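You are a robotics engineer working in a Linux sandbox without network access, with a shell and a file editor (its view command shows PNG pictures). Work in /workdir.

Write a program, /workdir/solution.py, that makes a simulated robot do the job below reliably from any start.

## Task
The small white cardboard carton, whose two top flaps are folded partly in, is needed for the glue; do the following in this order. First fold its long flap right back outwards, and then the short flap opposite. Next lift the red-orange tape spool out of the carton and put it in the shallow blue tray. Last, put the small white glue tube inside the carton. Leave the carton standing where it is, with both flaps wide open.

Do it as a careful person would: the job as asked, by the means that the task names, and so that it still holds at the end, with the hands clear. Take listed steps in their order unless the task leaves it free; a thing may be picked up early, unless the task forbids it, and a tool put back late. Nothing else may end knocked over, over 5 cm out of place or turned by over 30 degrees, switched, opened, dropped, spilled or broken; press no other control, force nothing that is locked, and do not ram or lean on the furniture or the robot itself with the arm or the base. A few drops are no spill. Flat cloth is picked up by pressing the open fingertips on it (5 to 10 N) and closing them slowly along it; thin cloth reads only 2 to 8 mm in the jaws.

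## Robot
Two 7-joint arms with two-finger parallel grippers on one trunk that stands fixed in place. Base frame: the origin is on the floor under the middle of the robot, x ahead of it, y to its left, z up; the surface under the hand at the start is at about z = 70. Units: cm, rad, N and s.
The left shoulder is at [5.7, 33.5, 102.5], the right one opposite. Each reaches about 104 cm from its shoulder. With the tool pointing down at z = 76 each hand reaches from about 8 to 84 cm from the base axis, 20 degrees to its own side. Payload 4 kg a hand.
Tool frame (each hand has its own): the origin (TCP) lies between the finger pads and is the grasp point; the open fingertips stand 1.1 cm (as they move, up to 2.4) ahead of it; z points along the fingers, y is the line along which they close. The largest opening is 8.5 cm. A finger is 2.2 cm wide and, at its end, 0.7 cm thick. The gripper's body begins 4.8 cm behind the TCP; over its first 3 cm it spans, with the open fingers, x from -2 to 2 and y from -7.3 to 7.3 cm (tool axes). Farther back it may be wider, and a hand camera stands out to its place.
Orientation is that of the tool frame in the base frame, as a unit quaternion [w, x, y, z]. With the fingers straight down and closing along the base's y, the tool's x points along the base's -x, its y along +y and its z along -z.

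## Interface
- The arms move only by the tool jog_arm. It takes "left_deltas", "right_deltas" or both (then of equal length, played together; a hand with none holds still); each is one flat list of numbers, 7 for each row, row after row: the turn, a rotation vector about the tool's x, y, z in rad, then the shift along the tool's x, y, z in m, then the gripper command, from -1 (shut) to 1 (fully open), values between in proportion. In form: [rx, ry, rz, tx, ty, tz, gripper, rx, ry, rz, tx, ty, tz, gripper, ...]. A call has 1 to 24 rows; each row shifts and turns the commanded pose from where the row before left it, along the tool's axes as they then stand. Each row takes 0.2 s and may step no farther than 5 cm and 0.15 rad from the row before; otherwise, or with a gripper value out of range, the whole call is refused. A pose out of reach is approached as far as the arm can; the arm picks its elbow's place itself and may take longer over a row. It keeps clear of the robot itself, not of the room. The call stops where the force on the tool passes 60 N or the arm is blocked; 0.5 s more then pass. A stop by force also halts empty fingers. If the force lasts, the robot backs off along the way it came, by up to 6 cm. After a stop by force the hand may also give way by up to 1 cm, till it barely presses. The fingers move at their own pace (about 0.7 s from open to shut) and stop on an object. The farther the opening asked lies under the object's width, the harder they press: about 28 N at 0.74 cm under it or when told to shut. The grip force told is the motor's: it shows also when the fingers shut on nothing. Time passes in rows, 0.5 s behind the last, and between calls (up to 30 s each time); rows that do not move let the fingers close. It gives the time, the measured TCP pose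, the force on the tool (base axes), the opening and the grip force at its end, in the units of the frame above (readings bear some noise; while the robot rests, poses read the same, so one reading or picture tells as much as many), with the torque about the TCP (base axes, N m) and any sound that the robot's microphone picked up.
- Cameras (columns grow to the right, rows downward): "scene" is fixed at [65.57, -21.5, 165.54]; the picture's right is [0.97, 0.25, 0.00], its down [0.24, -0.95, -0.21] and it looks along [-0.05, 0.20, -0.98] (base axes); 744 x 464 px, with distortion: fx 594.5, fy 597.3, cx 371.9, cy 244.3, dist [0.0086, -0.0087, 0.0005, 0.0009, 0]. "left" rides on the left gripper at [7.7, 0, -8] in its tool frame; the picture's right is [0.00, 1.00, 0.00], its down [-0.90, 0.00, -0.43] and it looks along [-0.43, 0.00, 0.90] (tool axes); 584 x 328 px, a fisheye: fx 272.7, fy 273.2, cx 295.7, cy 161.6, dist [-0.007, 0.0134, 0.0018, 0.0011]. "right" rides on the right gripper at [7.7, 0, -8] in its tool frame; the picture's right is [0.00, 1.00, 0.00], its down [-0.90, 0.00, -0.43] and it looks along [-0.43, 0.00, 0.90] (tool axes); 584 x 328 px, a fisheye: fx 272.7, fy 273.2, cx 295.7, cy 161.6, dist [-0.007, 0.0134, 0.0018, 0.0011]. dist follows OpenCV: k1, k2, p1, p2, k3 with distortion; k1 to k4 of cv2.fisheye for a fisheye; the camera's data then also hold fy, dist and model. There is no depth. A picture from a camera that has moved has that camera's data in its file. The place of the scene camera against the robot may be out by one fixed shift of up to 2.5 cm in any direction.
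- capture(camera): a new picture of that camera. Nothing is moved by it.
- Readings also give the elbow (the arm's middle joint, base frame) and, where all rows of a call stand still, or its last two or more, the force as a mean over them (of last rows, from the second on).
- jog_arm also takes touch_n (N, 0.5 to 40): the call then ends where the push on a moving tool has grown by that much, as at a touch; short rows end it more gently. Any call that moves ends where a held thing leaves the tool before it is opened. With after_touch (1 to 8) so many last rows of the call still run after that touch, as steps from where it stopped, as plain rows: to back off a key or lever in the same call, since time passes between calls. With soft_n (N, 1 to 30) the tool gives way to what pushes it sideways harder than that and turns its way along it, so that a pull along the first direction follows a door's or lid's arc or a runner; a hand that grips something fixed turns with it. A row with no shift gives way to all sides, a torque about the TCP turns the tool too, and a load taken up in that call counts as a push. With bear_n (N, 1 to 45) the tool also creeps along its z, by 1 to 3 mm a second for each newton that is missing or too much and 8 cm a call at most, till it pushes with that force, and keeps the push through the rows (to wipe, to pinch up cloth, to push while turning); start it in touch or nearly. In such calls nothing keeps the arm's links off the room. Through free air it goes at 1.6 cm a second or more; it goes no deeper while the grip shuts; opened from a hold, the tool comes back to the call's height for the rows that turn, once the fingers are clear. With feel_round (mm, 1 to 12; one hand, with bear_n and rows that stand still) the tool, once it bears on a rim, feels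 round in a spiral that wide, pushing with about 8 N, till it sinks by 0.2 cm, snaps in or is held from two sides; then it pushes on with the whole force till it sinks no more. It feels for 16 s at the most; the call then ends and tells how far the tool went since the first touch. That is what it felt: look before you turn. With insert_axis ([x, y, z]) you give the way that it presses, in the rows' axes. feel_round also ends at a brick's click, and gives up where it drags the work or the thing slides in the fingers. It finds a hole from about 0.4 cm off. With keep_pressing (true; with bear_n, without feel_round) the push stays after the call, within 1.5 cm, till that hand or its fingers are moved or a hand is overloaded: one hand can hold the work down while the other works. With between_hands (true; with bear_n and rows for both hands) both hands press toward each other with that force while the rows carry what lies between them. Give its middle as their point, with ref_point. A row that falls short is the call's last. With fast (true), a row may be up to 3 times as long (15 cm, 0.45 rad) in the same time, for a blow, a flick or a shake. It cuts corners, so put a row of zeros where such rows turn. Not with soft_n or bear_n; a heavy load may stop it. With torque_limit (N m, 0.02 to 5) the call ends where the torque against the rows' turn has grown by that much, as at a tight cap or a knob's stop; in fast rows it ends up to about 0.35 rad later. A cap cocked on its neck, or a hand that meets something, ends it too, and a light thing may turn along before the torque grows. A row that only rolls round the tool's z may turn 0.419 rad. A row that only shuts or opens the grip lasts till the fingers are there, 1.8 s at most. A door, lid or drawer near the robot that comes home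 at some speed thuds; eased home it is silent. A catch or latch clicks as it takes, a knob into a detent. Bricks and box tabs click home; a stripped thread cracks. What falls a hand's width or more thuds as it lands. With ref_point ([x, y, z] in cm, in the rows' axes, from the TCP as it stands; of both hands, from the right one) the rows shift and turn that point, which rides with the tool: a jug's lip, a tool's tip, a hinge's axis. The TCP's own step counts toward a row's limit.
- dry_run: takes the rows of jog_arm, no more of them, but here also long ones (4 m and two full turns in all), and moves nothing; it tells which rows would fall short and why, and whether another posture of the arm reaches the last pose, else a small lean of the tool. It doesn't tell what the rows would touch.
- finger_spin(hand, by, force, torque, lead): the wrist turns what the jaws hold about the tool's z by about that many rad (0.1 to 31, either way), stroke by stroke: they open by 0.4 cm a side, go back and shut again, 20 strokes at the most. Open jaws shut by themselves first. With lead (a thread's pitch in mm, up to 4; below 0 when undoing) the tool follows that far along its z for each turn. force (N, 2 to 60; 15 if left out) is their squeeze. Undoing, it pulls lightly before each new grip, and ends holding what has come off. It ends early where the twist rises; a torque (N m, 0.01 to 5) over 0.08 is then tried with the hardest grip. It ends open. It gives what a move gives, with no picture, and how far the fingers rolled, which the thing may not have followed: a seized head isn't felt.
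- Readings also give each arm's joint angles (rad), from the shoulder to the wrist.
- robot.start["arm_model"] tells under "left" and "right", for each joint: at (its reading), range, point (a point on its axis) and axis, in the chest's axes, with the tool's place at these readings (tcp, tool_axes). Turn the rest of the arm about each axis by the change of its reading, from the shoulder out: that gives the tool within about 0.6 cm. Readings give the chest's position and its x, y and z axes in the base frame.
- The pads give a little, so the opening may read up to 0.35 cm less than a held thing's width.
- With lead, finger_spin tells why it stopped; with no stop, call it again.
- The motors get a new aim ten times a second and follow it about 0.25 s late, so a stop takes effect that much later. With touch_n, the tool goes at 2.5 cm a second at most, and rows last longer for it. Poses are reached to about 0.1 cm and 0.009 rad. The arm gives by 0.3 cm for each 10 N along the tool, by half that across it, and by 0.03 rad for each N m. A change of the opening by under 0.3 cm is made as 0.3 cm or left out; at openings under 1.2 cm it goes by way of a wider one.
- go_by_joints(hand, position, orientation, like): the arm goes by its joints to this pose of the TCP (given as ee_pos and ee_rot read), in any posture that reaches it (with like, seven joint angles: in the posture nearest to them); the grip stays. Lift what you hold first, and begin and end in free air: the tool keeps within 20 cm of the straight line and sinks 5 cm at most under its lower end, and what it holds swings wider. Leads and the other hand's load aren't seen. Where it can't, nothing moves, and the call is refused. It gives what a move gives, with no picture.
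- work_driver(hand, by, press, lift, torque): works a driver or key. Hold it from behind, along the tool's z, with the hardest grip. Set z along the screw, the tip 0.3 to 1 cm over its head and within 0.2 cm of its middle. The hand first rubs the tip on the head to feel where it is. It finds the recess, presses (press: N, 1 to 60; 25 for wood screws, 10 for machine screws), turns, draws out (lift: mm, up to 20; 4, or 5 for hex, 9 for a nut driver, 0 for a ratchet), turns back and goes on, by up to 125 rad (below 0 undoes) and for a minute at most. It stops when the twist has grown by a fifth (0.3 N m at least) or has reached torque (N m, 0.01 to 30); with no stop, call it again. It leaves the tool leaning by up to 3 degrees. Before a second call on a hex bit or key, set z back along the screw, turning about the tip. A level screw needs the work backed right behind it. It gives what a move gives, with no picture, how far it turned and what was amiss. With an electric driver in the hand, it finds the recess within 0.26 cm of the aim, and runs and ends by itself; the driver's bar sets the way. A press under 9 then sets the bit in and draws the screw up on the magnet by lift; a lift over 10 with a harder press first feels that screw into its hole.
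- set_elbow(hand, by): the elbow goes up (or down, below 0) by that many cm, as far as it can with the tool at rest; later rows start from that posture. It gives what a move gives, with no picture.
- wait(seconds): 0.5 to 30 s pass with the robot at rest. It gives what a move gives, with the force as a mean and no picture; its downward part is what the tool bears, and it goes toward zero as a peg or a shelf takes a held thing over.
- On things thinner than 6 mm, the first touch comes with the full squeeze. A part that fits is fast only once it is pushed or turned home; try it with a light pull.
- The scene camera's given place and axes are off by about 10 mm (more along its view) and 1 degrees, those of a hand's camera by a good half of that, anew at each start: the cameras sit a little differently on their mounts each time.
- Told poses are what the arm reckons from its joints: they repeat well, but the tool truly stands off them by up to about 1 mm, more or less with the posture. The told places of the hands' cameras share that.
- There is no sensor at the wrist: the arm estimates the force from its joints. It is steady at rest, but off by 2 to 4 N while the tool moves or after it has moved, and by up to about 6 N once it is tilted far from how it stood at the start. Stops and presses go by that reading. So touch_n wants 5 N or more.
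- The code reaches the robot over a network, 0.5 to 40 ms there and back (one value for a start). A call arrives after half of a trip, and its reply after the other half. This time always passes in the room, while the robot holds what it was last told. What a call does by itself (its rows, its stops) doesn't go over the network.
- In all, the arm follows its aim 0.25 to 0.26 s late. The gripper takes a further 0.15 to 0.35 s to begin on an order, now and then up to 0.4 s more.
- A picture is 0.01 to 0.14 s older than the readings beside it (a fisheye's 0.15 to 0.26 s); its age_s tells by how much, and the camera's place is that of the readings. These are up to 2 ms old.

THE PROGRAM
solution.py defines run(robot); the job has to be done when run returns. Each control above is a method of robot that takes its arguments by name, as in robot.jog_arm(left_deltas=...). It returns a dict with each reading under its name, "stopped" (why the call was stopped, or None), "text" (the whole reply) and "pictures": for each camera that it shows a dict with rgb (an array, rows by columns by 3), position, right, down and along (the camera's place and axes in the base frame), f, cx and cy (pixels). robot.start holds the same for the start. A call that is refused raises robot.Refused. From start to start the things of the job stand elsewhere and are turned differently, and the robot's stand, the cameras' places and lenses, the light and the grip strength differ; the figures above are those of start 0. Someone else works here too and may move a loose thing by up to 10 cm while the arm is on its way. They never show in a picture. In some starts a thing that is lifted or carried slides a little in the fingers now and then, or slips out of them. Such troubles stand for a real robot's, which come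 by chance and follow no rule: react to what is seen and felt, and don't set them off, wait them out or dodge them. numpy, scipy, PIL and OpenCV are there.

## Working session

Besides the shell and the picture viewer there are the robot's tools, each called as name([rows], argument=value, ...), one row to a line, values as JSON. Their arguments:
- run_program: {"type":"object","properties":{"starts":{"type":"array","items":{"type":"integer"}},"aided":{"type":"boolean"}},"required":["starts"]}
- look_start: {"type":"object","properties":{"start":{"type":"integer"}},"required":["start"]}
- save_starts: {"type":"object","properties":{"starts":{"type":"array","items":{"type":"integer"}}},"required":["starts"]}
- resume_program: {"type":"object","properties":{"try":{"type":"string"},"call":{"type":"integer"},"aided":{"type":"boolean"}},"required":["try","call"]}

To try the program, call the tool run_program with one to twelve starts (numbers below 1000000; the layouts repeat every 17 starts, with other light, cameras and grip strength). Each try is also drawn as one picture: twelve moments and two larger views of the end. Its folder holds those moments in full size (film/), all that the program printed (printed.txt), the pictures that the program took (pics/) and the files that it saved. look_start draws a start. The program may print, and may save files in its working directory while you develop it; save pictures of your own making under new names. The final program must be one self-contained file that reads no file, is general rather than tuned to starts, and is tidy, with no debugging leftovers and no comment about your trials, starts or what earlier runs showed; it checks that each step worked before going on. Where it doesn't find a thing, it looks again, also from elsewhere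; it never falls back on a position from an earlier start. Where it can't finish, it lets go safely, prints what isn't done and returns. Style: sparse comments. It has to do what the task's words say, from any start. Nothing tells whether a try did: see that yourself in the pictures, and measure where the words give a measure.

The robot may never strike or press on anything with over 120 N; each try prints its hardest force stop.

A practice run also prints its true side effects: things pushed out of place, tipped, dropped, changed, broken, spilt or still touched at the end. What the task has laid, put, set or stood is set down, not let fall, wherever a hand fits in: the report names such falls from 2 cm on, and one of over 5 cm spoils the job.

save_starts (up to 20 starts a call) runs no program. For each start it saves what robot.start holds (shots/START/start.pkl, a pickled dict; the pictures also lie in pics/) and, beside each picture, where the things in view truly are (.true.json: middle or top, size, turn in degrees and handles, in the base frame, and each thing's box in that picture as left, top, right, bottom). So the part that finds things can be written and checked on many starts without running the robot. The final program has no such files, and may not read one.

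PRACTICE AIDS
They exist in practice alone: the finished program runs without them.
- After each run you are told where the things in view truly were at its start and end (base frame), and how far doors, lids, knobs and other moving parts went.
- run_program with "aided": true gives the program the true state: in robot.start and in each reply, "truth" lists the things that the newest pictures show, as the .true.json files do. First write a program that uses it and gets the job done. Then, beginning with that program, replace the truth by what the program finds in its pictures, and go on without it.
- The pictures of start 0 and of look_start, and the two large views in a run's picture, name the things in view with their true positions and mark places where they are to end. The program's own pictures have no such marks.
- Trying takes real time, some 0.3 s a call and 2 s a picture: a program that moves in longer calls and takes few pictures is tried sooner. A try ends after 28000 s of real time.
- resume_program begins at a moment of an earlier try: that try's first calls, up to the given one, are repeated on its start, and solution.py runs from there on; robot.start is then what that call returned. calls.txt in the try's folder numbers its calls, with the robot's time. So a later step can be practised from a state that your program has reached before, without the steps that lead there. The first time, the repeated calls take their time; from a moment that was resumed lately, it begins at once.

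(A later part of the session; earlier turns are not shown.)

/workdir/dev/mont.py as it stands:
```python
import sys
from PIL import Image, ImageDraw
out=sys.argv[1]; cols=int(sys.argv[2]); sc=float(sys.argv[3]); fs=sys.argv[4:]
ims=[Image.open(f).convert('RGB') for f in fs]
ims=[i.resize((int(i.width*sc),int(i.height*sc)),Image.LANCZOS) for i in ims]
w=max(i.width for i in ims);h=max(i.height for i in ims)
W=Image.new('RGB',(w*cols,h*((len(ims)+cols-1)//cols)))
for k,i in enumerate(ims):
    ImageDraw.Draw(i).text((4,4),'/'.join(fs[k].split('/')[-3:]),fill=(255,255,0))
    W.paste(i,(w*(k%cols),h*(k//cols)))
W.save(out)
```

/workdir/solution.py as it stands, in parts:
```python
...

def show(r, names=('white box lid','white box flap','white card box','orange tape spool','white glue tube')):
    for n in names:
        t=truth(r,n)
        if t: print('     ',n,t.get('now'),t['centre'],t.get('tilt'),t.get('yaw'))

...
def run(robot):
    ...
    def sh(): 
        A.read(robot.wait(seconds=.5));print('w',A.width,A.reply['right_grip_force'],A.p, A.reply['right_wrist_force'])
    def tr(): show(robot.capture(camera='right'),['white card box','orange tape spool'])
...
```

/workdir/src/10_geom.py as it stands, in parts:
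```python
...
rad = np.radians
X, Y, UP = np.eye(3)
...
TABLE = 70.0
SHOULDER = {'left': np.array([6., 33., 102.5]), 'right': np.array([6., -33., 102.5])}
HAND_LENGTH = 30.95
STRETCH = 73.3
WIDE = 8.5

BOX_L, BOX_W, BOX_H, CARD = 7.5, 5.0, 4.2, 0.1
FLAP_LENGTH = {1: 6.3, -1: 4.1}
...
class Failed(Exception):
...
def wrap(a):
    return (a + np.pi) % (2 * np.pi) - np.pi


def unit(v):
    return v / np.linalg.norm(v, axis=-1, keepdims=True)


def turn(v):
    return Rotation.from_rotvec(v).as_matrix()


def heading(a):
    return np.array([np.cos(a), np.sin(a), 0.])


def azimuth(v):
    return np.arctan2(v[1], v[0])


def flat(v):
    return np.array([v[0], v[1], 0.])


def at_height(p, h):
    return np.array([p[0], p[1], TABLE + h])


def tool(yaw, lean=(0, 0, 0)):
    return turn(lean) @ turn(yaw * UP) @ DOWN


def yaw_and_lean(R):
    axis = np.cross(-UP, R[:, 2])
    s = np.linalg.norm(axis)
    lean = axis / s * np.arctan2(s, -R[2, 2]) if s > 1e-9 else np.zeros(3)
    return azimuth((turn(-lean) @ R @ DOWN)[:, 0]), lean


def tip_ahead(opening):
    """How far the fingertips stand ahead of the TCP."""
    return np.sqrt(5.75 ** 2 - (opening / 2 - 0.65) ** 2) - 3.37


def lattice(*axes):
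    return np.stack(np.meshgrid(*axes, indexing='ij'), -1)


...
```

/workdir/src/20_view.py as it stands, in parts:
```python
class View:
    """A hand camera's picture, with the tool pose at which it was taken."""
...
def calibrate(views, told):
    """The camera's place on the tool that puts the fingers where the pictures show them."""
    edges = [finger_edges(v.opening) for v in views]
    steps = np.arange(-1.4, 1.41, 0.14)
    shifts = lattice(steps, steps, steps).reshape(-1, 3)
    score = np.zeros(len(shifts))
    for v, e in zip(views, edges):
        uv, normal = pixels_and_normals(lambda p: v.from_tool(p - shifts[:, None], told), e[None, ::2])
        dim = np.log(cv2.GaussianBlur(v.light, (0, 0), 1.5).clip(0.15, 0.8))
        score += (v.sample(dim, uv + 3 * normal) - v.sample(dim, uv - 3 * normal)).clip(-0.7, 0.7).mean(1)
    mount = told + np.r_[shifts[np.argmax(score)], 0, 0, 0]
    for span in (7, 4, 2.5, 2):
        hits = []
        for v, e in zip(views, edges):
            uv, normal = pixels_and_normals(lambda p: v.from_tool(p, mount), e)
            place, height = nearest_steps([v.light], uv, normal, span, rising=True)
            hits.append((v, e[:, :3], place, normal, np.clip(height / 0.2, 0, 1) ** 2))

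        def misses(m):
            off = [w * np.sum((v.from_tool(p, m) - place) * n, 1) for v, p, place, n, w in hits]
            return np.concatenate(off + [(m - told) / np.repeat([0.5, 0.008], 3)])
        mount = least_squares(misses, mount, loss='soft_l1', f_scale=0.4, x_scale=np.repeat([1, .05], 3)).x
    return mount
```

View /workdir/v/a.png

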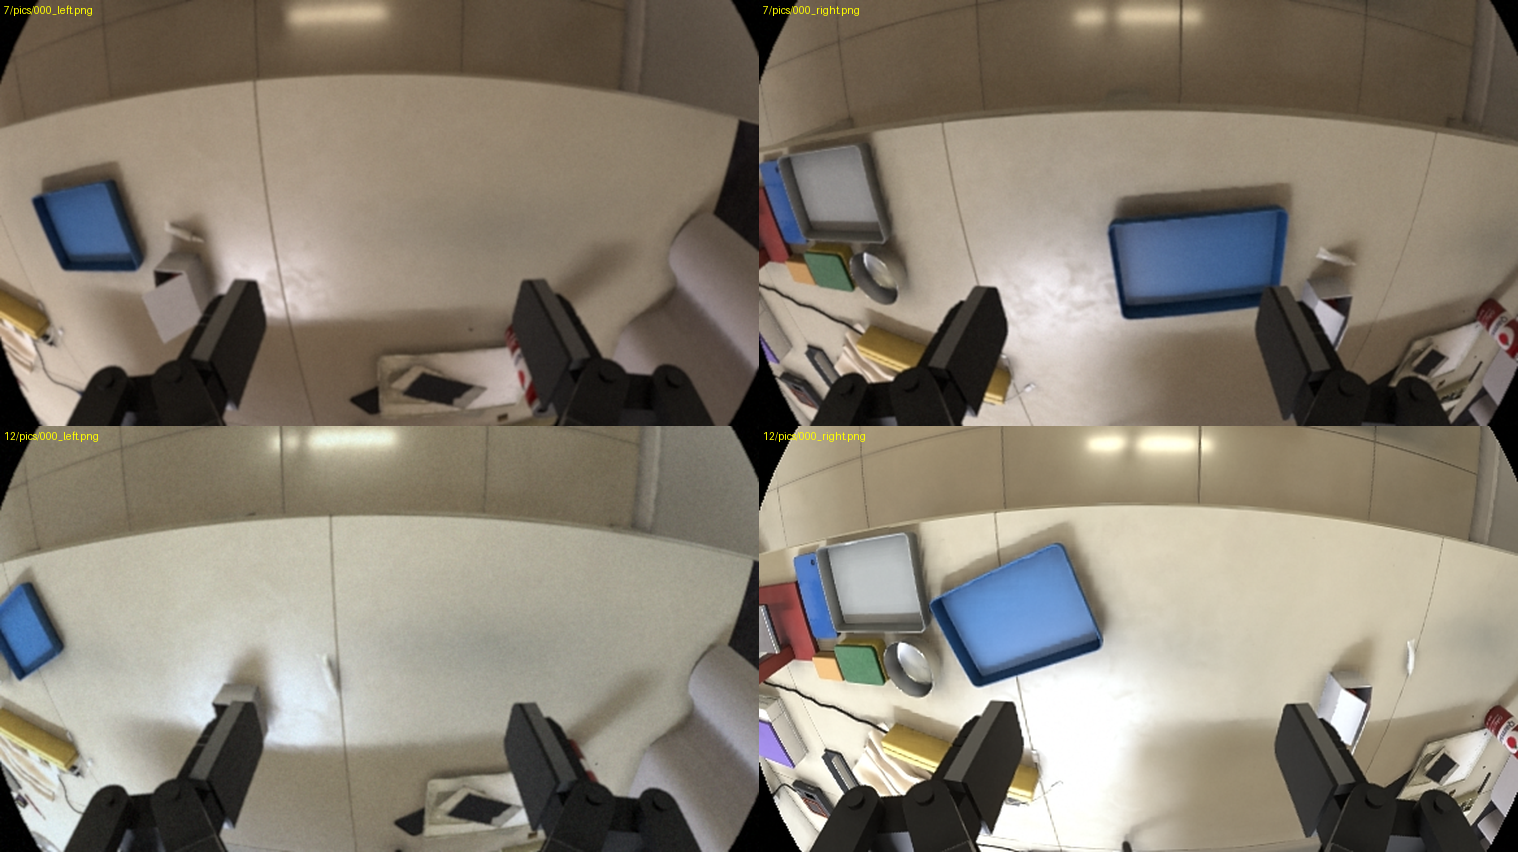

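```bash
cd /workdir; python3 - <<'E'
s=open('src/20_view.py').read()
fe='''FINGER_EDGES = [((-1.1, 0.05, -3.4), (-1.1, 0.05, -0.7), 0.1), ((-0.6, 0.047, 0), (0.6, 0.047, 0), 0.08),
                ((1.0, 0.1, -0.185), (1.0, 0.52, -0.18), 0.03), ((0.7, 1.393, -1.3), (0.7, 1.393, -3.1), 0.1),
                ((1.3, 2.35, -4.66), (1.3, 2.65, -4.66), 0.03), ((1.3, 3.084, -5.2), (1.3, 2.962, -6.2), 0.08)]
'''
g=open('src/10_geom.py').read()
g=g.replace("WIDE = 8.5\n","WIDE = 8.5\n"+fe)
open('src/10_geom.py','w').write(g)
E
cat > src/50_hand.py <<'E'


class Hand:
    def __init__(self, robot, side):
        self.robot, self.side = robot, side
        self.shoulder = SHOULDER[side]
        self.sign = 1 if side == 'left' else -1
        self.read(robot.start)
        self.opening = min(self.width, WIDE)
        self.held = None
        self.mount = None
        self.finger_views = []

    def read(self, reply):
        w, x, y, z = reply[self.side + '_ee_rot']
        self.p = np.array(reply[self.side + '_ee_pos'], float)
        self.R = Rotation.from_quat([x, y, z, w]).as_matrix()
        self.width = reply[self.side + '_grip_width']
        self.roll = reply[self.side + '_joint angles'][6]
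        self.stopped = reply.get('stopped')

    @property
    def yaw(self):
        return yaw_and_lean(self.R)[0]

    def stretch(self, p, R):
        return np.linalg.norm(p - HAND_LENGTH * R[:, 2] - self.shoulder, axis=-1).max()

    def leaned(self, points, R, ahead=0., axis=None, limit=STRETCH - 1):
        """R, leaned just so far that the tool's point `ahead` of the TCP reaches all the points."""
        towards = np.cross(unit(flat(np.reshape(points, (-1, 3)).mean(0) - self.shoulder)), UP)
        axis = towards if axis is None else axis * np.copysign(1, axis @ towards)
        options = [turn(a * axis) @ R for a in rad(np.arange(0, 55, 0.5))]
        needs = np.array([self.stretch(points - ahead * Q[:, 2], Q) for Q in options])
        return options[np.argmin(np.maximum(needs, limit))]

    def jog(self, rows, **options):
        grip = 2 * self.opening / WIDE - 1
        deltas = [float(v) for row in rows for v in (*row, grip)]
        self.read(self.robot.jog_arm(**{self.side + '_deltas': deltas}, **options))

    def follow(self, poses, step=4., **options):
        """Pass through the poses on straight lines; tells whether the last one was reached."""
        rows, aims, p, R = [], [], self.p, self.R
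        for q, Q in poses:
            spin = Rotation.from_matrix(R.T @ Q).as_rotvec()
            n = int(max(np.linalg.norm(q - p) / step, np.linalg.norm(spin) / 0.14)) + 1
            for k in range(n):
                rows.append([*spin / n, *(q - p) @ R @ turn(spin * k / n) / n / 100])
                aims.append((p + (q - p) * (k + 1) / n, R @ turn(spin * (k + 1) / n)))
            p, R = q, Q
        for k in range(0, len(rows), 24):
            self.jog(rows[k:k + 24], **options)
            p, R = aims[k:k + 24][-1]
            twist = Rotation.from_matrix(self.R.T @ R).magnitude()
            if self.stopped or np.linalg.norm(self.p - p) > 0.8 or twist > 0.06:
                return False
        return True

    def go(self, p, R=None, step=4., **options):
        return self.follow([(p, self.R if R is None else R)], step, **options)

    def settle(self, p, R):
        for _ in range(3):
            if np.linalg.norm(self.p - p) < 0.07 and Rotation.from_matrix(self.R.T @ R).magnitude() < 0.01:
                return True
            self.go(p, R, step=1.)
        return np.linalg.norm(self.p - p) < 0.2

    def glide(self, p, R, step=4.):
        """A straight move in free air that turns the way the last joint allows and leans as the reach needs."""
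        (yaw, lean), (new_yaw, new_lean) = yaw_and_lean(self.R), yaw_and_lean(R)
        forearm = azimuth(p - HAND_LENGTH * R[:, 2] - self.shoulder) - self.sign * 0.2
        change = wrap(new_yaw - yaw)
        change += 2 * np.pi * np.round((wrap(new_yaw - forearm - np.pi) + self.sign * self.roll - change) / (2 * np.pi))
        n = int(max(np.linalg.norm(p - self.p) / step, (abs(change) + np.linalg.norm(new_lean - lean)) / 0.13)) + 1
        poses = [(self.p + (p - self.p) * t, tool(yaw + change * t, lean + (new_lean - lean) * t))
                 for t in np.arange(1, n) / n]
        return self.follow([(q, self.leaned(q, Q, limit=STRETCH)) for q, Q in poses] + [(p, R)], step + 0.1)

    def travel(self, p, R):
        """Go with an empty hand over whatever stands on the table."""
        if np.linalg.norm(flat(p - self.p)) > 8 or abs(wrap(yaw_and_lean(R)[0] - self.yaw)) > 0.6:
            for q, Q in ((self.p, self.R), (p, R)):
                if q[2] < TABLE + CRUISE - 1:
                    above = at_height(q, CRUISE)
                    self.glide(above, self.leaned(above, Q))
        if not (self.glide(p, R) or self.glide(p, R) or self.by_joints(p, R)):
            raise Failed(f'the {self.side} hand cannot get to {np.round(p)}')

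    def by_joints(self, p, R):
        above = at_height(p, max(p[2] - TABLE, CRUISE + 6))
        x, y, z, w = Rotation.from_matrix(self.leaned(above, R)).as_quat()
        self.rise(CRUISE + 6)
        try:
            self.read(self.robot.go_by_joints(hand=self.side, position=above.tolist(), orientation=[w, x, y, z]))
        except self.robot.Refused:
            return False
        return self.glide(p, R)

    def rise(self, height):
        above = at_height(self.p, max(height, self.p[2] - TABLE))
        return self.go(above, self.leaned(above, self.R, limit=STRETCH), step=3.)

    def grip(self, opening):
        self.opening = float(np.clip(opening, 0, WIDE))
        self.jog([[0] * 6])

    def look(self):
        self.read(self.robot.wait(seconds=0.5))
        picture = self.robot.capture(camera=self.side)['pictures'][self.side]
        view = View(picture, self.p, self.R, min(self.width, WIDE))
        if self.width > WIDE - 0.15 and len(self.finger_views) < 5:
            self.finger_views.append(view)
            self.mount = calibrate(self.finger_views, view.mount if self.mount is None else self.told)
            self.told = view.mount if len(self.finger_views) == 1 else self.told
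        view.mount, view.held = view.mount if self.mount is None else self.mount, self.held
        return view

    def look_at(self, target, yaw, distance):
        R = self.leaned(target, tool(yaw), distance)
        self.opening = WIDE
        self.travel(target - distance * R[:, 2], R)
        return self.look()

    def park(self):
        self.travel(np.array([42., 42. * self.sign, TABLE + 28]), tool(self.sign * np.pi / 2))
E
sed -i 's/^WIDE = 8.5$/WIDE = 8.5\nCRUISE = 18.0/' src/10_geom.py
cat > src/30_things.py <<'E'


@dataclass
class Thing:
    """Something that lies on the table or on another thing: p is the middle of its underside."""
    p: np.ndarray
    yaw: float = 0.
    flaps: dict = None

    @property
    def axis(self):
        return heading(self.yaw)

    @property
    def across(self):
        return heading(self.yaw + np.pi / 2)

    def world(self, points):
        return self.p + np.asarray(points) @ turn(self.yaw * UP).T

    def local(self, points):
        return (points - self.p) @ turn(self.yaw * UP)
E
cat > dev/e7.py <<'E'

LOG=[]
def truth(r, name):
    t = r['truth']
    if isinstance(t, dict): t = t.get('things', t)
    for x in t:
        if x['name']==name: return x
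class Spy:
    def __init__(s, robot): s.r=robot; s.start=robot.start; s.Refused=robot.Refused; s.known={}; s.note(robot.start); s.last=robot.start
    def note(s, r):
        t=r.get('truth')
        if isinstance(t,dict): t=t.get('things',t)
        for x in t or []: s.known[x['name']]=x
    def __getattr__(s, k):
        f=getattr(s.r,k)
        def g(**kw):
            r=f(**kw); s.note(r)
            if k=='capture':
                side=kw['camera']
                LOG.append(dict(side=side,pic=r['pictures'][side],reply={a:b for a,b in s.last.items() if a not in('pictures','truth')},truth=r.get('truth'),tag=s.tag))
            else:
                s.last=r
                if r.get('stopped'): print('   STOP',r['stopped'])
            return r
        return g
def T(spy,name):
    x=spy.known[name]; return Thing(at_height(x['centre'],0),rad(x['yaw']))
def fold(hand, carton, side):
    out, length = side * carton.across, FLAP_LENGTH[side]
    hinge = carton.p + out * BOX_W / 2 + UP * BOX_H
    tip, depth = tip_ahead(0), 0.55 + 0.11 * length
    R = hand.leaned(hinge + length * np.array([out, UP, 0.8 * UP - 0.8 * out]), tool(carton.yaw+hand.sign*np.pi/2), tip)
    corners = lattice([-1.1, 1.1], [-0.62, 0.62], [tip]).reshape(-1, 3) @ R.T
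    finger = unit(R[:, 2] - carton.axis * (R[:, 2] @ carton.axis))
    path = []
    for a in np.linspace(carton.flaps[side], rad(4), 18):
        radial, normal = out * np.cos(a) + UP * np.sin(a), out * np.sin(a) - UP * np.cos(a)
        if finger @ normal > 0:
            p = hinge + (length - depth) * radial - corners[np.argmax(corners @ normal)]
        else:
            p = hinge + length * radial + depth * finger - corners[np.argmax(corners @ out)]
        path.append(p - carton.axis * ((p + tip * R[:, 2] - hinge) @ carton.axis))
    start = path[0] - 0.7 * out
    hand.opening = 0.
    hand.travel(start + 3.5 * UP, R)
    hand.go(start, R, step=1.5)
    hand.follow([(p, R) for p in path])
    hand.go(path[-1] + 5 * UP, R)
def run(robot):
    import pickle
    np.set_printoptions(precision=2,suppress=True)
    robot=Spy(robot)
    def show(*names):
        for n in names:
            t=robot.known.get(n)
            if t: print('     ',robot.last['clock'],n,t.get('now'),t['centre'],t.get('tilt'),t.get('yaw'))
    L,Rt=Hand(robot,'left'),Hand(robot,'right')
    try:
        robot.tag='survey'
        for h in (L,Rt): h.look_at(np.array([72.,22*h.sign,TABLE]),np.pi,28)
        carton=T(robot,'white card box'); carton.flaps={1:rad(125),-1:rad(125)}
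        def grasp(h):
            R=tool(carton.yaw+h.sign*np.pi/2)
            R=h.leaned(carton.p+1.5*UP,R,tip_ahead(4.5),R[:,1],STRETCH)
            return R
        cost=lambda h:(lambda R:max(h.stretch(carton.p+1.5*UP-tip_ahead(4.5)*R[:,2],R),STRETCH)+np.arccos(-R[2,2])*.1+(h.sign>0)*.04)(grasp(h))
        A=min((L,Rt),key=cost); B=L if A is Rt else Rt
        print('hand',A.side,cost(L),cost(Rt))
        B.park()
        yaw=carton.yaw+A.sign*np.pi/2
        robot.tag='shut_end'; A.look_at(carton.p+4*UP,np.pi,14)
        robot.tag='shut'; A.look_at(carton.p+4*UP,yaw,11)
        show('white card box')
        carton=replace(T(robot,'white card box'),flaps=carton.flaps)
        fold(A,carton,1)
        robot.tag='half'; A.look_at(carton.p+4*UP,yaw,11); show('white card box','white box lid','white box flap')
        carton=replace(T(robot,'white card box'),flaps=carton.flaps)
        fold(A,carton,-1)
        robot.tag='open'; A.look_at(carton.p+4*UP,yaw,11); show('white card box','white box lid','white box flap')
        for attempt in range(3):
            carton=T(robot,'white card box')
            R=grasp(A); s=np.sqrt(1-R[2,2]**2); print('lean',np.degrees(np.arcsin(s)))
            def at(h,w): return carton.p+h*UP+1.7*flat(R[:,2])-tip_ahead(w)*R[:,2]
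            robot.tag='spool'; A.travel(at(7.5,4.5),R); A.look(); carton=T(robot,'white card box'); show('white card box','orange tape spool')
            A.grip(3.85); A.go(at(5.2+1.1*s,4.5),R); A.settle(at(5.2+1.1*s,4.5),R)
            ok=A.go(at(2.95+1.1*s,4.5),R,step=.3,touch_n=6)
            A.grip(4.55); print('w',A.width,ok,A.p-at(2.95+1.1*s,4.5))
            ok=A.go(at(1.25+.9*s,4.5),R,step=.25,touch_n=6); print(ok,A.p-at(1.25+.9*s,4.5))
            A.grip(3.6); print('w',A.width,robot.last[A.side+'_grip_force'])
            z0=A.p[2]
            ok=A.go(A.p+4.75*UP,R,step=1); robot.tag='spool_held'; A.look(); print(ok,A.width); show('white card box','orange tape spool')
            break
        tray=T(robot,'blue board tray')
        hold=(carton.p+.1*UP-(A.p-4.75*UP))@R
        away=A.p-6.8*carton.axis
        A.glide(away,R,2.5); A.look(); print(A.width); show('orange tape spool')
        for k in range(2):
            tray=T(robot,'blue board tray')
            goal=tray.p+.2*UP
            yaw2=azimuth(goal-A.shoulder)+np.pi if s>.05 else yaw
            if s>.3:
                d=unit(flat(A.shoulder-goal)); goal=goal+tray.axis*np.clip(d@tray.axis*5,-4.5,4.5)
            Q=turn(wrap(yaw2-yaw)*UP)@R
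            Q=A.leaned(goal,Q,hold[2],limit=STRETCH)
            p=goal-Q@hold
            ok=A.glide(p+4.5*UP,Q,2.5); robot.tag='tray_held'; A.look(); print(ok,A.width); show('orange tape spool','blue board tray')
        A.go(p+1*UP,Q,step=1); ok=A.go(p-.5*UP,Q,step=.2,touch_n=5); print('down',ok,A.p-p)
        A.grip(5.8); A.go(A.p+6*UP)
        robot.tag='tray'; A.look_at(tray.p,yaw2,14); show('orange tape spool')
        if A is Rt: A.park()
        A=L
        tube=T(robot,'white glue tube')
        robot.tag='tube_far'; A.look_at(tube.p,np.pi,18); show('white glue tube')
        for d in (10,6):
            tube=T(robot,'white glue tube')
            yaw=np.pi+wrap(2*(tube.yaw-np.pi))/2
            robot.tag='tube%d'%d; A.look_at(tube.p,yaw,d+(3 if np.linalg.norm(tube.p-carton.p)<15 and d<8 else 0)); show('white glue tube')
        tube=T(robot,'white glue tube')
        R=A.leaned(tube.p,tool(yaw),2.4,tube.across,STRETCH)
        s=np.sqrt(1-R[2,2]**2)
        p=tube.p+(.2+1.1*s)*UP-2.38*R[:,2]
        A.grip(2.5); A.go(p+2*UP,R); A.settle(p+2*UP,R); ok=A.go(p,R,step=.4,touch_n=6); robot.tag='tube_at'; A.look(); show('white glue tube','white card box','white box lid')
        A.grip(.7); print('w',A.width,robot.last[A.side+'_grip_force'])
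        ok=A.go(p+4.7*UP,R,step=1); robot.tag='tube_held'; A.look(); print(ok,A.width,A.p+2.38*R[:,2]); show('white glue tube')
        carton=T(robot,'white card box')
        Q=tool(carton.yaw+np.pi); Q=A.leaned(carton.p,Q,2.4,carton.across,STRETCH-.2); s2=np.sqrt(1-Q[2,2]**2); print('lean',np.degrees(np.arcsin(s2)))
        q=carton.p+(.35+1.1*s+3*s2)*UP-2.38*Q[:,2]
        robot.tag='carton_held'
        A.glide(q+4.6*UP-7.6*carton.axis,Q,2.5); A.look(); print(A.width,A.p+2.38*Q[:,2]); show('white glue tube','white card box')
        A.glide(q+4.6*UP,Q,2.5); A.look(); print(A.width,A.p+2.38*Q[:,2]); show('white glue tube','white card box')
        q=q+flat(T(robot,'white card box').p-T(robot,'white glue tube').p)
        A.settle(q+4.6*UP,Q)
        ok=A.go(q-.4*UP,Q,step=.3,touch_n=6); print('down',ok,A.p-q); A.look(); show('white glue tube','white card box')
        A.grip(1.85); A.go(A.p+7*UP,step=1)
        robot.tag='end'; A.look_at(carton.p+4*UP,np.pi,9); show('white glue tube','white card box','white box lid','white box flap')
        A.look_at(carton.p+4*UP,np.pi/2,11)
    finally:
        pickle.dump(LOG,open('log.pkl','wb'))
E
cat src/*.py dev/e7.py > solution.py; python3 -c "import solution"
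```

```text
(no output)
```

run_program(starts=[1,7], aided=true)

```text
start 1: the program ran to its end; ended at 133 s after 104 calls; force stops 0; side effects: none; picture: runs/010_start1/film.png
truly, at the start (base frame, cm): white box lid middle [78.0, 5.7, 76.8], turned to 125.0 degrees (shut 175.0, open 0.0); white box flap middle [78.0, 3.6, 75.9], turned to -125.0 degrees (shut -170.0, open 0.0); orange tape spool middle [78.0, 5.0, 71.4], turned -90.0 degrees; board tray top [62.6, -37.2, 70.2], turned -67.0 degrees; white glue tube middle [68.4, 20.6, 70.5], turned 166.0 degrees; white card box middle [78.0, 5.0, 72.1], turned 0.0 degrees; blue board tray middle [62.6, -37.2, 71.2], turned -67.0 degrees; empty red can middle [86.6, 50.4, 76.8], turned -132.0 degrees
truly, at the end (base frame, cm): white box lid middle [78.0, 10.9, 74.2], turned to 1.2 degrees (shut 175.0, open 0.0); white box flap middle [78.0, 0.7, 74.1], turned to 0.0 degrees (shut -170.0, open 0.0); orange tape spool middle [60.9, -33.0, 71.5], turned -51.0 degrees; board tray top [62.6, -37.2, 70.2], turned -67.0 degrees; white glue tube middle [78.2, 5.3, 70.6], turned -180.0 degrees; white card box middle [78.0, 5.2, 72.1], turned 0.0 degrees; foil tape strip middle [108.5, -2.1, 95.2], turned -106.0 degrees; blue board tray middle [62.6, -37.2, 71.2], turned -67.0 degrees; charging board middle [110.7, -0.2, 95.4], turned -106.0 degrees; stripped phone frame middle [109.0, -6.2, 95.3], turned -106.0 degrees; foil tape tail middle [110.4, -2.7, 95.2], turned to -0.2 degrees (shut 0.0, open 100.0); foil tape tail middle [112.0, -3.1, 95.2], turned to 0.2 degrees (shut 0.0, open 100.0); curved tweezers middle [113.4, 1.4, 95.1], turned -55.0 degrees; grey scrap tray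 middle [61.3, -60.2, 71.2], turned -90.0 degrees; curved tweezers arm middle [113.1, 2.5, 95.6], turned to -0.0 degrees (shut 0.0, open 4.0); black phone back cover middle [100.9, 31.7, 70.2], turned -52.0 degrees
truly, parts that move: white box lid turns from 175 (shut) to 0 (open) degrees: 125 at the start, 1.2 to 125 on the way, 1.2 at the end; white box flap turns from -170 (shut) to 0 (open) degrees: -125 at the start, -125 to 0 on the way, 0 at the end; foil tape tail turns from 0 (shut) to 100 (open) degrees: -0.2 at the start, -0.2 to -0.2 on the way, -0.2 at the end; foil tape tail turns from 0 (shut) to 100 (open) degrees: 0.2 at the start, 0.2 to 0.2 on the way, 0.2 at the end; curved tweezers arm turns from 0 (shut) to 4 (open) degrees: -0 at the start, -0 to -0 on the way, -0 at the end; foil tape tail turns from 0 (shut) to 100 (open) degrees: -0.2 at the start, -0.2 to -0.2 on the way, -0.2 at the end
nd left 73.38537856055186 73.83206331772953
      26.6 white card box None [78.0, 5.0, 72.1] 0 0.0
      37.4 white card box None [78.0, 5.0, 72.1] 0 0.0
      37.4 white box lid 2.8 [78.0, 10.6, 74.3] None None
      37.4 white box flap -125.0 [78.0, 3.6, 75.9] None None
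      48.9 white card box None [78.0, 5.0, 72.1] 0 0.0
      48.9 white box lid 2.4 [78.0, 10.6, 74.3] None None
      48.9 white box flap 0.0 [78.0, 0.5, 74.1] None None
lean 25.999999999999996
      53.1 white card box None [78.0, 5.0, 72.1] 0 0.0
      53.1 orange tape spool None [78.0, 5.0, 71.4] 0 -90.0
w 4.61 True [-0.04 -0.07 -0.02]
True [ 0.13 -0.03  0.2 ]
w 4.25 30.0
True 4.25
      66.6 white card box None [78.1, 5.1, 72.1] 0 0.0
      66.6 orange tape spool None [78.0, 5.1, 76.1] 0 -90.0
4.25
      69.0 orange tape spool None [71.2, 5.1, 76.1] 0 -90.0
True 4.25
      74.1 orange tape spool None [60.9, -33.0, 75.9] 0 -51.0
      74.1 blue board tray None [62.6, -37.2, 71.2] 0 -67.0
True 4.25
      75.8 orange tape spool None [60.9, -32.9, 75.9] 0 -51.0
      75.8 blue board tray None [62.6, -37.2, 71.2] 0 -67.0
   STOP stopped in row 9 (left hand): the force on the tool changed by as much as was asked; the commanded pose now lies on the row's line, as far along as the tool got
down False [ 0.04 -0.13  0.08]
      84.7 orange tape spool None [60.9, -33.0, 71.5] 0 -51.0
      90.1 white glue tube None [68.4, 20.6, 70.5] 5 166.0
      92.2 white glue tube None [68.4, 20.6, 70.5] 5 166.0
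      94.1 white glue tube None [62.8, 25.1, 70.5] 5 161.0
      102.9 white glue tube None [62.8, 25.1, 70.5] 5 161.0
      102.9 white card box None [78.1, 5.1, 72.1] 0 0.0
      102.9 white box lid 1.5 [78.1, 10.7, 74.2] None None
w 1.2 19.3
True 1.2 [62.8  25.12 74.88]
      107.0 white glue tube None [62.8, 25.2, 75.2] 5 166.0
lean 8.000000000000021
1.2 [70.48  5.17 75.49]
      111.1 white glue tube None [70.4, 5.2, 75.8] 4 179.0
      111.1 white card box None [78.1, 5.1, 72.1] 0 0.0
1.2 [78.08  4.96 75.37]
      114.3 white glue tube None [78.0, 5.0, 75.7] 4 180.0
      114.3 white card box None [78.1, 5.1, 72.1] 0 0.0
down True [ 0.08 -0.07 -0.26]
      121.7 white glue tube None [78.2, 5.2, 70.8] 4 180.0
      121.7 white card box None [78.1, 5.1, 72.1] 0 0.0
      127.3 white glue tube None [78.2, 5.3, 70.6] 5 -180.0
      127.3 white card box None [78.0, 5.2, 72.1] 0 0.0
      127.3 white box lid 1.2 [78.0, 10.9, 74.2] None None
      127.3 white box flap 0.0 [78.0, 0.7, 74.1] None None

start 7: the program ran to its end; ended at 140 s after 103 calls; force stops 0; side effects: none; picture: runs/010_start7/film.png
truly, at the start (base frame, cm): white box lid middle [73.0, 5.7, 76.8], turned to 125.0 degrees (shut 175.0, open 0.0); white box flap middle [73.0, 3.6, 75.9], turned to -125.0 degrees (shut -170.0, open 0.0); orange tape spool middle [73.0, 5.0, 71.4], turned -90.0 degrees; board tray top [65.6, -12.0, 70.2], turned 95.0 degrees; white glue tube middle [66.1, 6.1, 70.5], turned 74.0 degrees; white card box middle [73.0, 5.0, 72.1], turned 0.0 degrees; blue board tray middle [65.6, -12.0, 71.2], turned 95.0 degrees; empty red can middle [81.6, 50.4, 76.8], turned -132.0 degrees
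truly, at the end (base frame, cm): white box lid middle [78.3, 5.0, 74.2], turned to 1.5 degrees (shut 175.0, open 0.0); white box flap middle [78.5, -5.2, 74.2], turned to -2.8 degrees (shut -170.0, open 0.0); orange tape spool middle [65.5, -12.0, 71.5], turned -161.0 degrees; board tray top [65.6, -12.0, 70.2], turned 95.0 degrees; white glue tube middle [78.6, -0.7, 70.6], turned 1.0 degrees; white card box middle [78.4, -0.7, 72.1], turned 1.0 degrees; blue board tray middle [65.6, -12.0, 71.2], turned 95.0 degrees; grey scrap tray middle [56.3, -60.2, 71.2], turned -90.0 degrees; black phone back cover middle [95.9, 31.7, 70.2], turned -52.0 degrees; steel alcohol dish middle [68.2, -55.2, 71.6], turned -90.0 degrees; small ivory phone shell middle [92.9, 35.1, 70.9], turned -95.0 degrees; white backlight panel middle [91.7, 37.6, 71.3], turned -128.0 degrees; wide charger lead tip middle [90.9, -36.8, 70.3], turned 135.0 degrees; narrow charger lead tip middle [84.3, -39.3, 70.3], turned 179.0 degrees; sponge middle [68.0, -65.8, 71.6]; blue phone cover middle [57.5, -74.5, 71.1], turned 0.0 degrees
truly, parts that move: white box lid turns from 175 (shut) to 0 (open) degrees: 125 at the start, 1.5 to 125 on the way, 1.5 at the end; white box flap turns from -170 (shut) to 0 (open) degrees: -125 at the start, -125 to -2.8 on the way, -2.8 at the end; pliers handle turns from 0 (shut) to 38 (open) degrees: 0 at the start, 0 to 0 on the way, 0 at the end
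hand right 73.34 73.32530727415391
      27.9 white card box None [73.0, 5.0, 72.1] 0 0.0
      40.7 white card box None [73.0, 5.0, 72.1] 0 0.0
      40.7 white box lid 3.2 [73.0, 10.6, 74.3] None None
      40.7 white box flap -125.0 [73.0, 3.6, 75.9] None None
      51.8 white card box None [73.0, 5.0, 72.1] 0 0.0
      51.8 white box lid 3.1 [73.0, 10.6, 74.3] None None
      51.8 white box flap -3.1 [73.0, 0.5, 74.2] None None
lean 14.500000000000005
      55.2 white card box None [73.0, 5.0, 72.1] 0 0.0
      55.2 orange tape spool None [73.0, 5.0, 71.4] 0 -90.0
w 4.6 True [ 0.01 -0.02  0.07]
True [ 0.07 -0.05  0.05]
w 4.23 19.3
True 4.23
      70.5 white card box None [73.1, 4.9, 72.1] 0 0.0
      70.5 orange tape spool None [73.0, 4.9, 76.1] 0 -90.0
4.23
      73.7 orange tape spool None [66.4, 4.9, 76.2] 0 -90.0
True 4.23
      77.7 orange tape spool None [65.5, -12.1, 75.9] 0 -161.0
      77.7 blue board tray None [65.6, -12.0, 71.2] 0 95.0
True 4.23
      80.2 orange tape spool None [65.5, -12.0, 76.1] 0 -160.0
      80.2 blue board tray None [65.6, -12.0, 71.2] 0 95.0
   STOP stopped in row 7 (right hand): the force on the tool changed by as much as was asked; the commanded pose now lies on the row's line, as far along as the tool got
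down False [ 0.03 -0.01  0.04]
      88.4 orange tape spool None [65.5, -12.0, 71.5] 0 -161.0
      96.8 white glue tube None [66.1, 6.1, 70.5] 5 74.0
      102.0 white glue tube None [66.1, 6.1, 70.5] 5 74.0
      104.4 white glue tube None [66.1, 6.1, 70.5] 5 74.0
      110.3 white glue tube None [66.1, 6.1, 70.5] 5 74.0
      110.3 white card box None [78.5, -0.7, 72.1] 0 1.0
      110.3 white box lid 2.0 [78.4, 5.0, 74.3] None None
w 1.15 14.4
True 1.15 [66.1   6.13 74.89]
      114.7 white glue tube None [66.1, 6.1, 75.2] 4 74.0
lean 13.500000000000007
1.15 [70.89 -0.83 75.69]
      118.7 white glue tube None [70.8, -0.8, 76.0] 18 1.0
      118.7 white card box None [78.5, -0.7, 72.1] 0 1.0
1.15 [78.48 -0.67 75.7 ]
      121.4 white glue tube None [78.4, -0.7, 76.0] 18 1.0
      121.4 white card box None [78.5, -0.7, 72.1] 0 1.0
down True [ 0.09 -0.01 -0.16]
      127.1 white glue tube None [78.7, -0.7, 71.1] 14 0.0
      127.1 white card box None [78.5, -0.7, 72.1] 0 1.0
      133.0 white glue tube None [78.6, -0.7, 70.6] 5 1.0
      133.0 white card box None [78.4, -0.7, 72.1] 0 1.0
      133.0 white box lid 1.5 [78.3, 5.0, 74.2] None None
      133.0 white box flap -2.8 [78.5, -5.2, 74.2] None None
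```

```bash
cd /workdir; ls runs/010_start1 runs/010_start1/pics | head -80 | tr '\n' ' '; python3 dev/mont.py v/a.png 3 1.0 $(ls runs/010_start1/pics/*.png | grep -v 000_)
```

```text
runs/010_start1: calls.txt film film.png log.pkl pics printed.txt solution.py  runs/010_start1/pics: 000_left.json 000_left.png 000_right.json 000_right.png 000_scene.json 000_scene.png 005_left.json 005_left.png 010_right.json 010_right.png 015_left.json 015_left.png 020_left.json 020_left.png 029_left.json 029_left.png 038_left.json 038_left.png 042_left.json 042_left.png 055_left.json 055_left.png 059_left.json 059_left.png 063_left.json 063_left.png 066_left.json 066_left.png 074_left.json 074_left.png 079_left.json 079_left.png 083_left.json 083_left.png 086_left.json 086_left.png 096_left.json 096_left.png 100_left.json 100_left.png 104_left.json 104_left.png 107_left.json 107_left.png 114_left.json 114_left.png 120_left.json 120_left.png 126_left.json 126_left.png 
```

View /workdir/v/a.png

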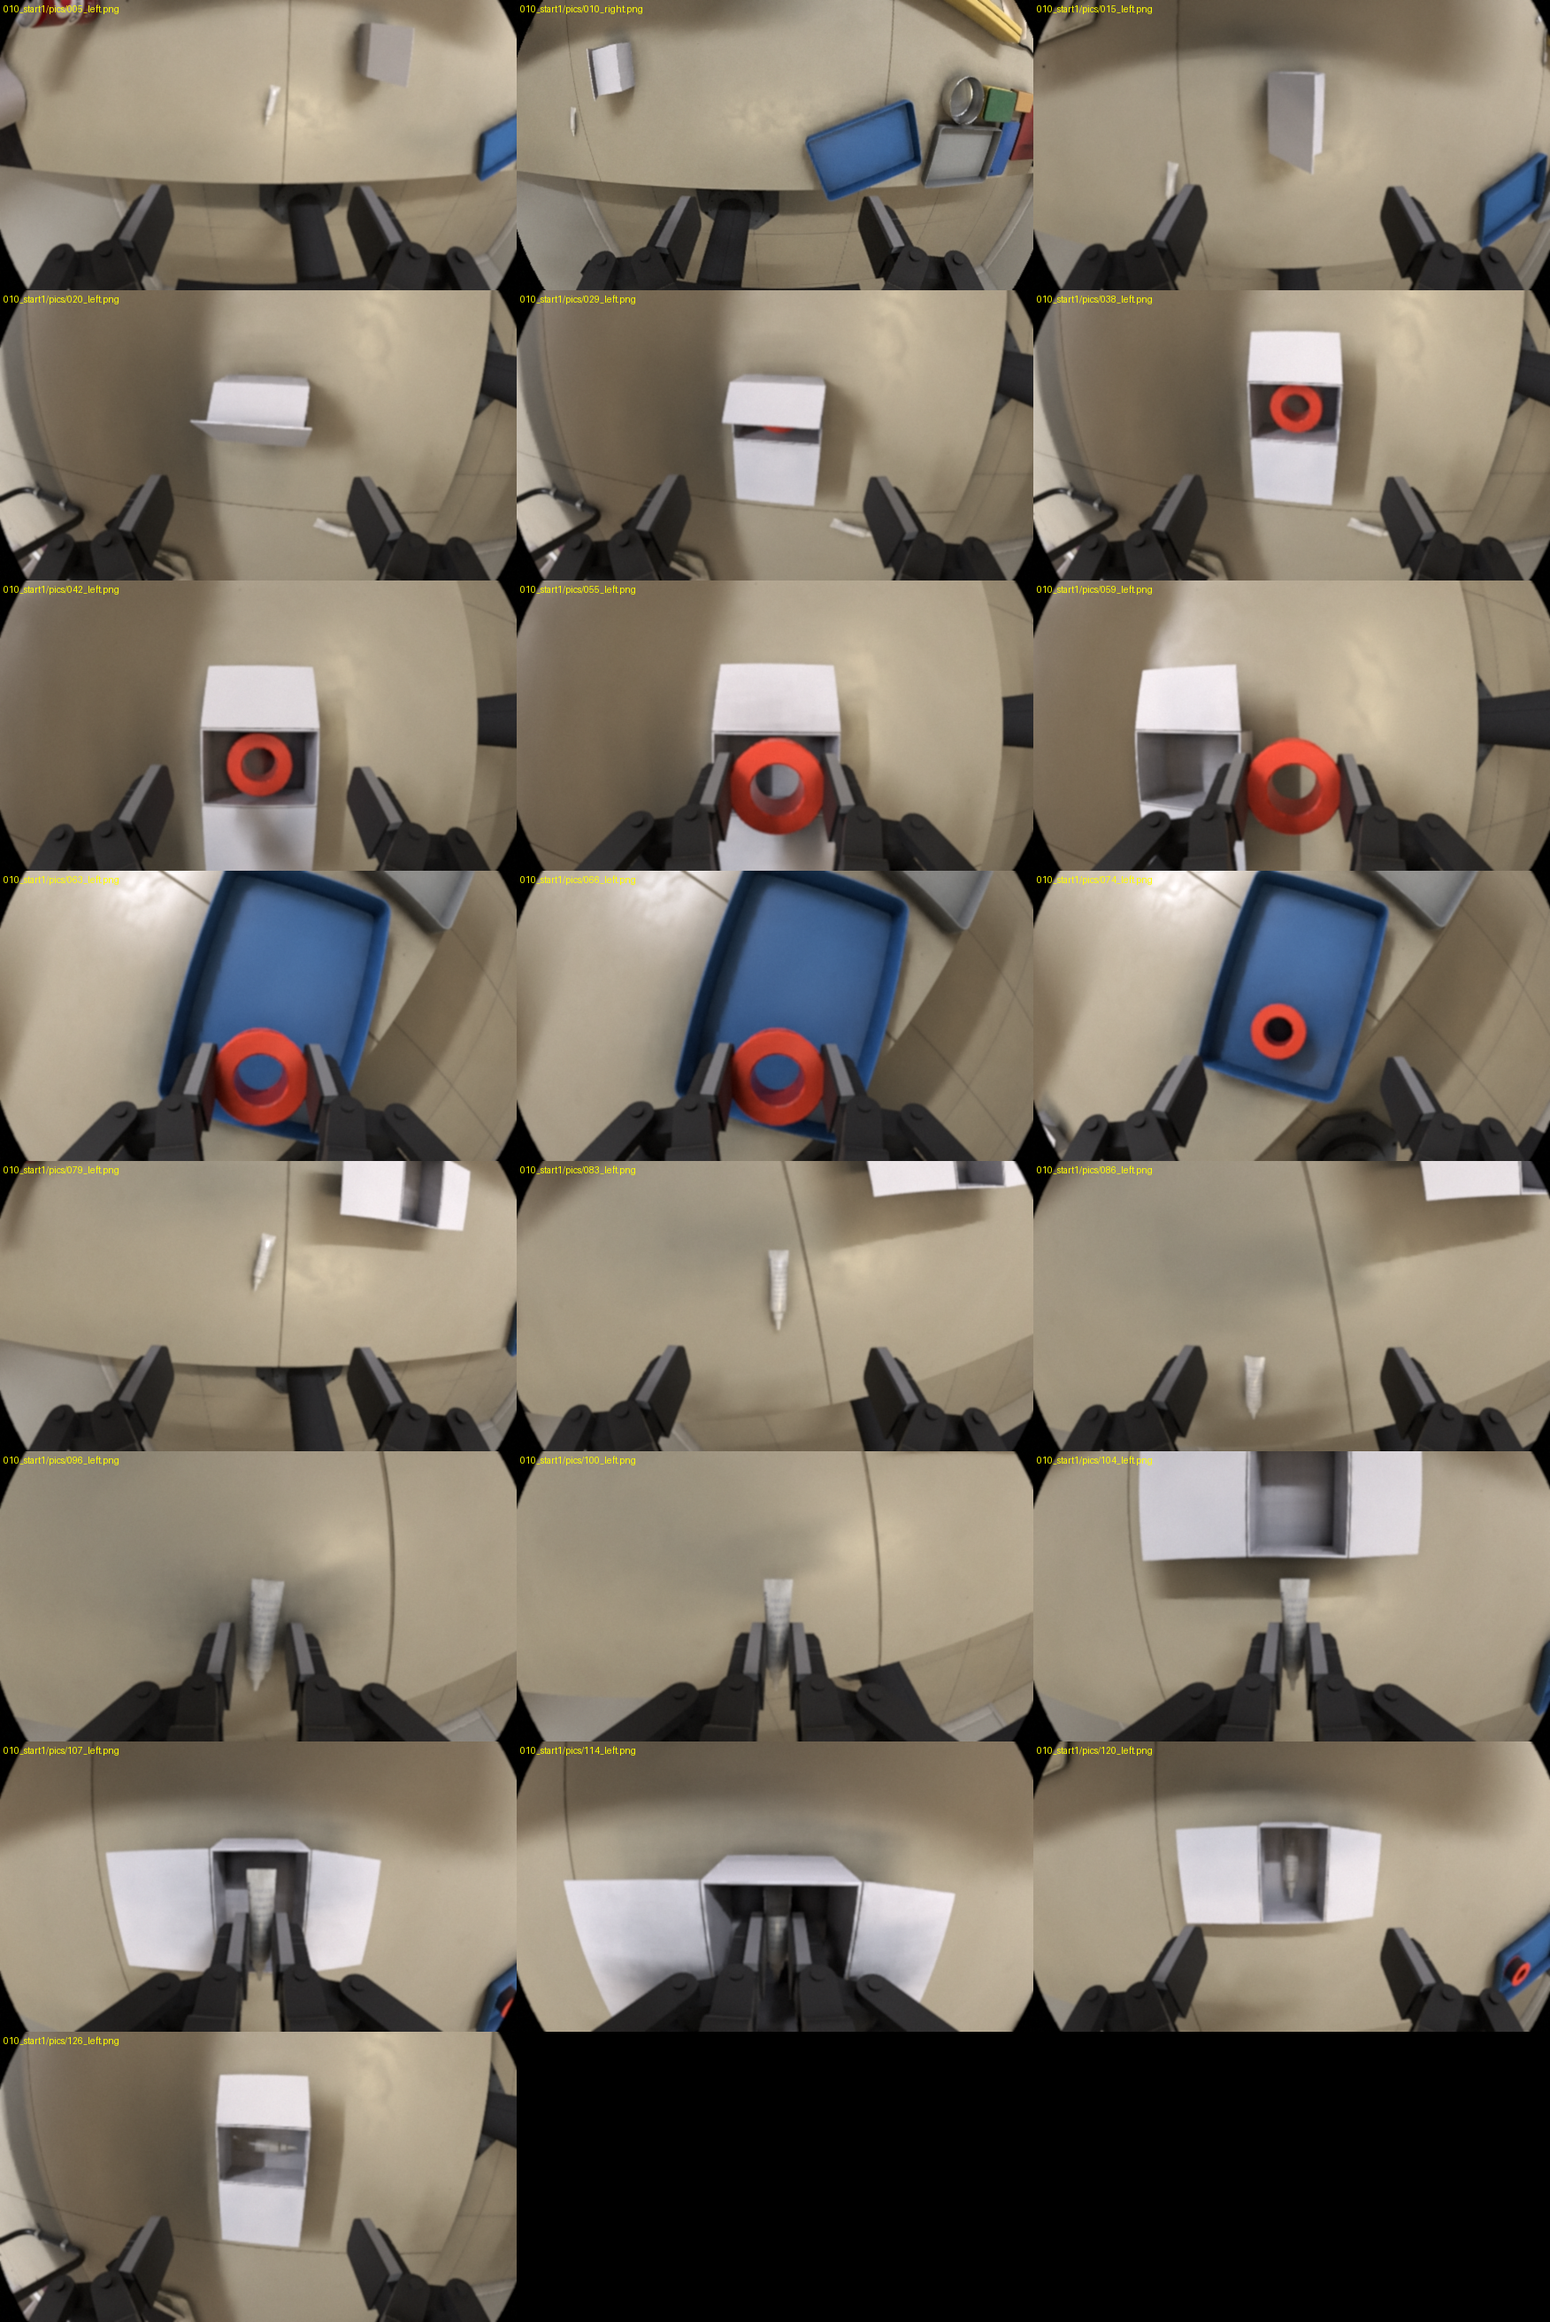

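View /workdir/runs/010_start7/film.png

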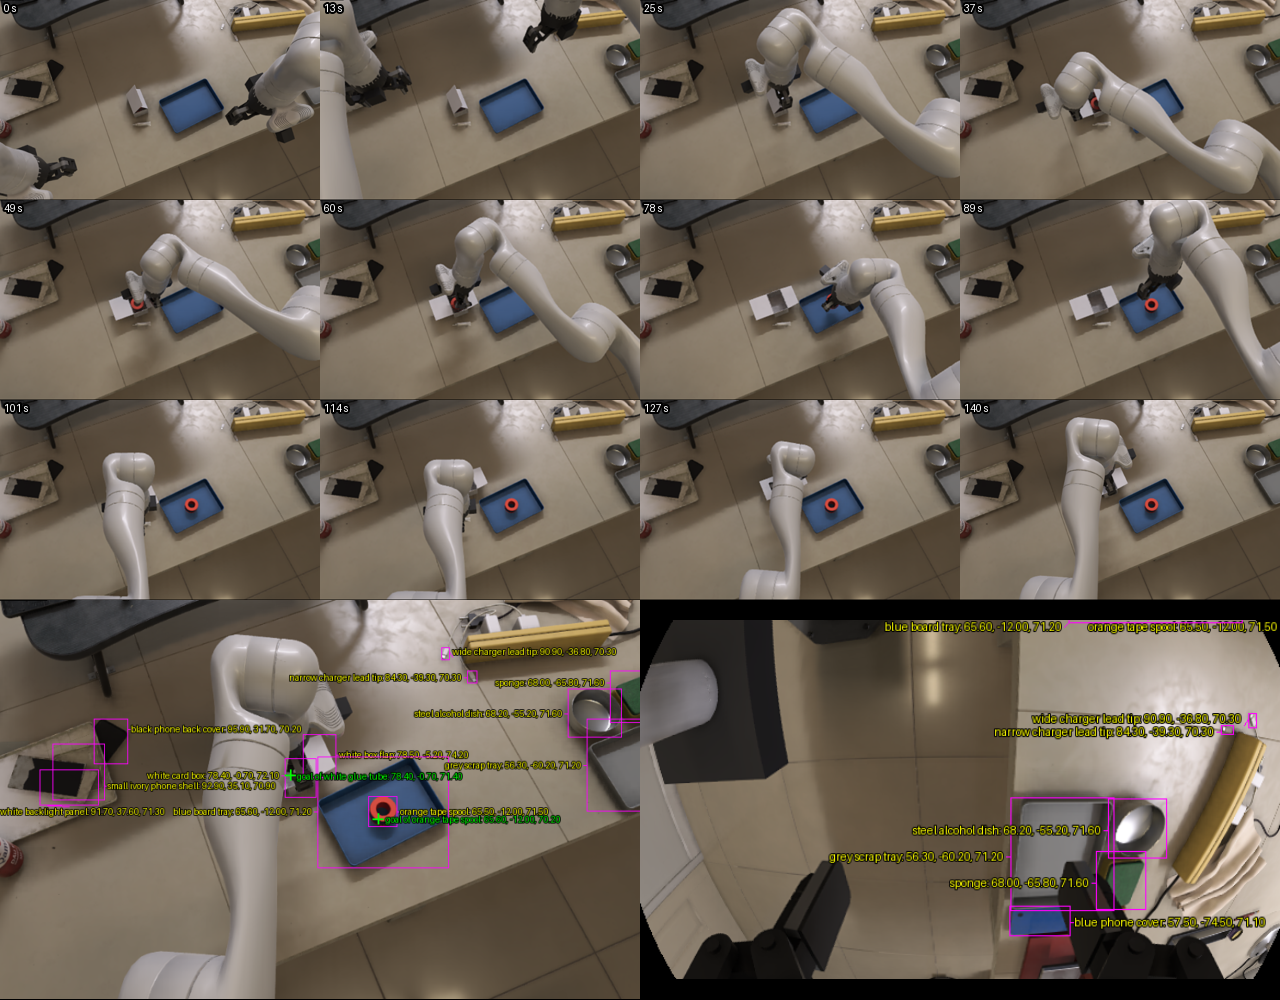

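```bash
cd /workdir; python3 - <<'E'
s=open('dev/e7.py').read()
s=s.replace("LOG=[]\n","LOG=[]\nimport builtins\ndef print(*a): builtins.print(*a,file=open('dev.txt','a'))\n")
open('dev/e7.py','w').write(s)
E
cat src/*.py dev/e7.py > solution.py
```

```text
(no output)
```

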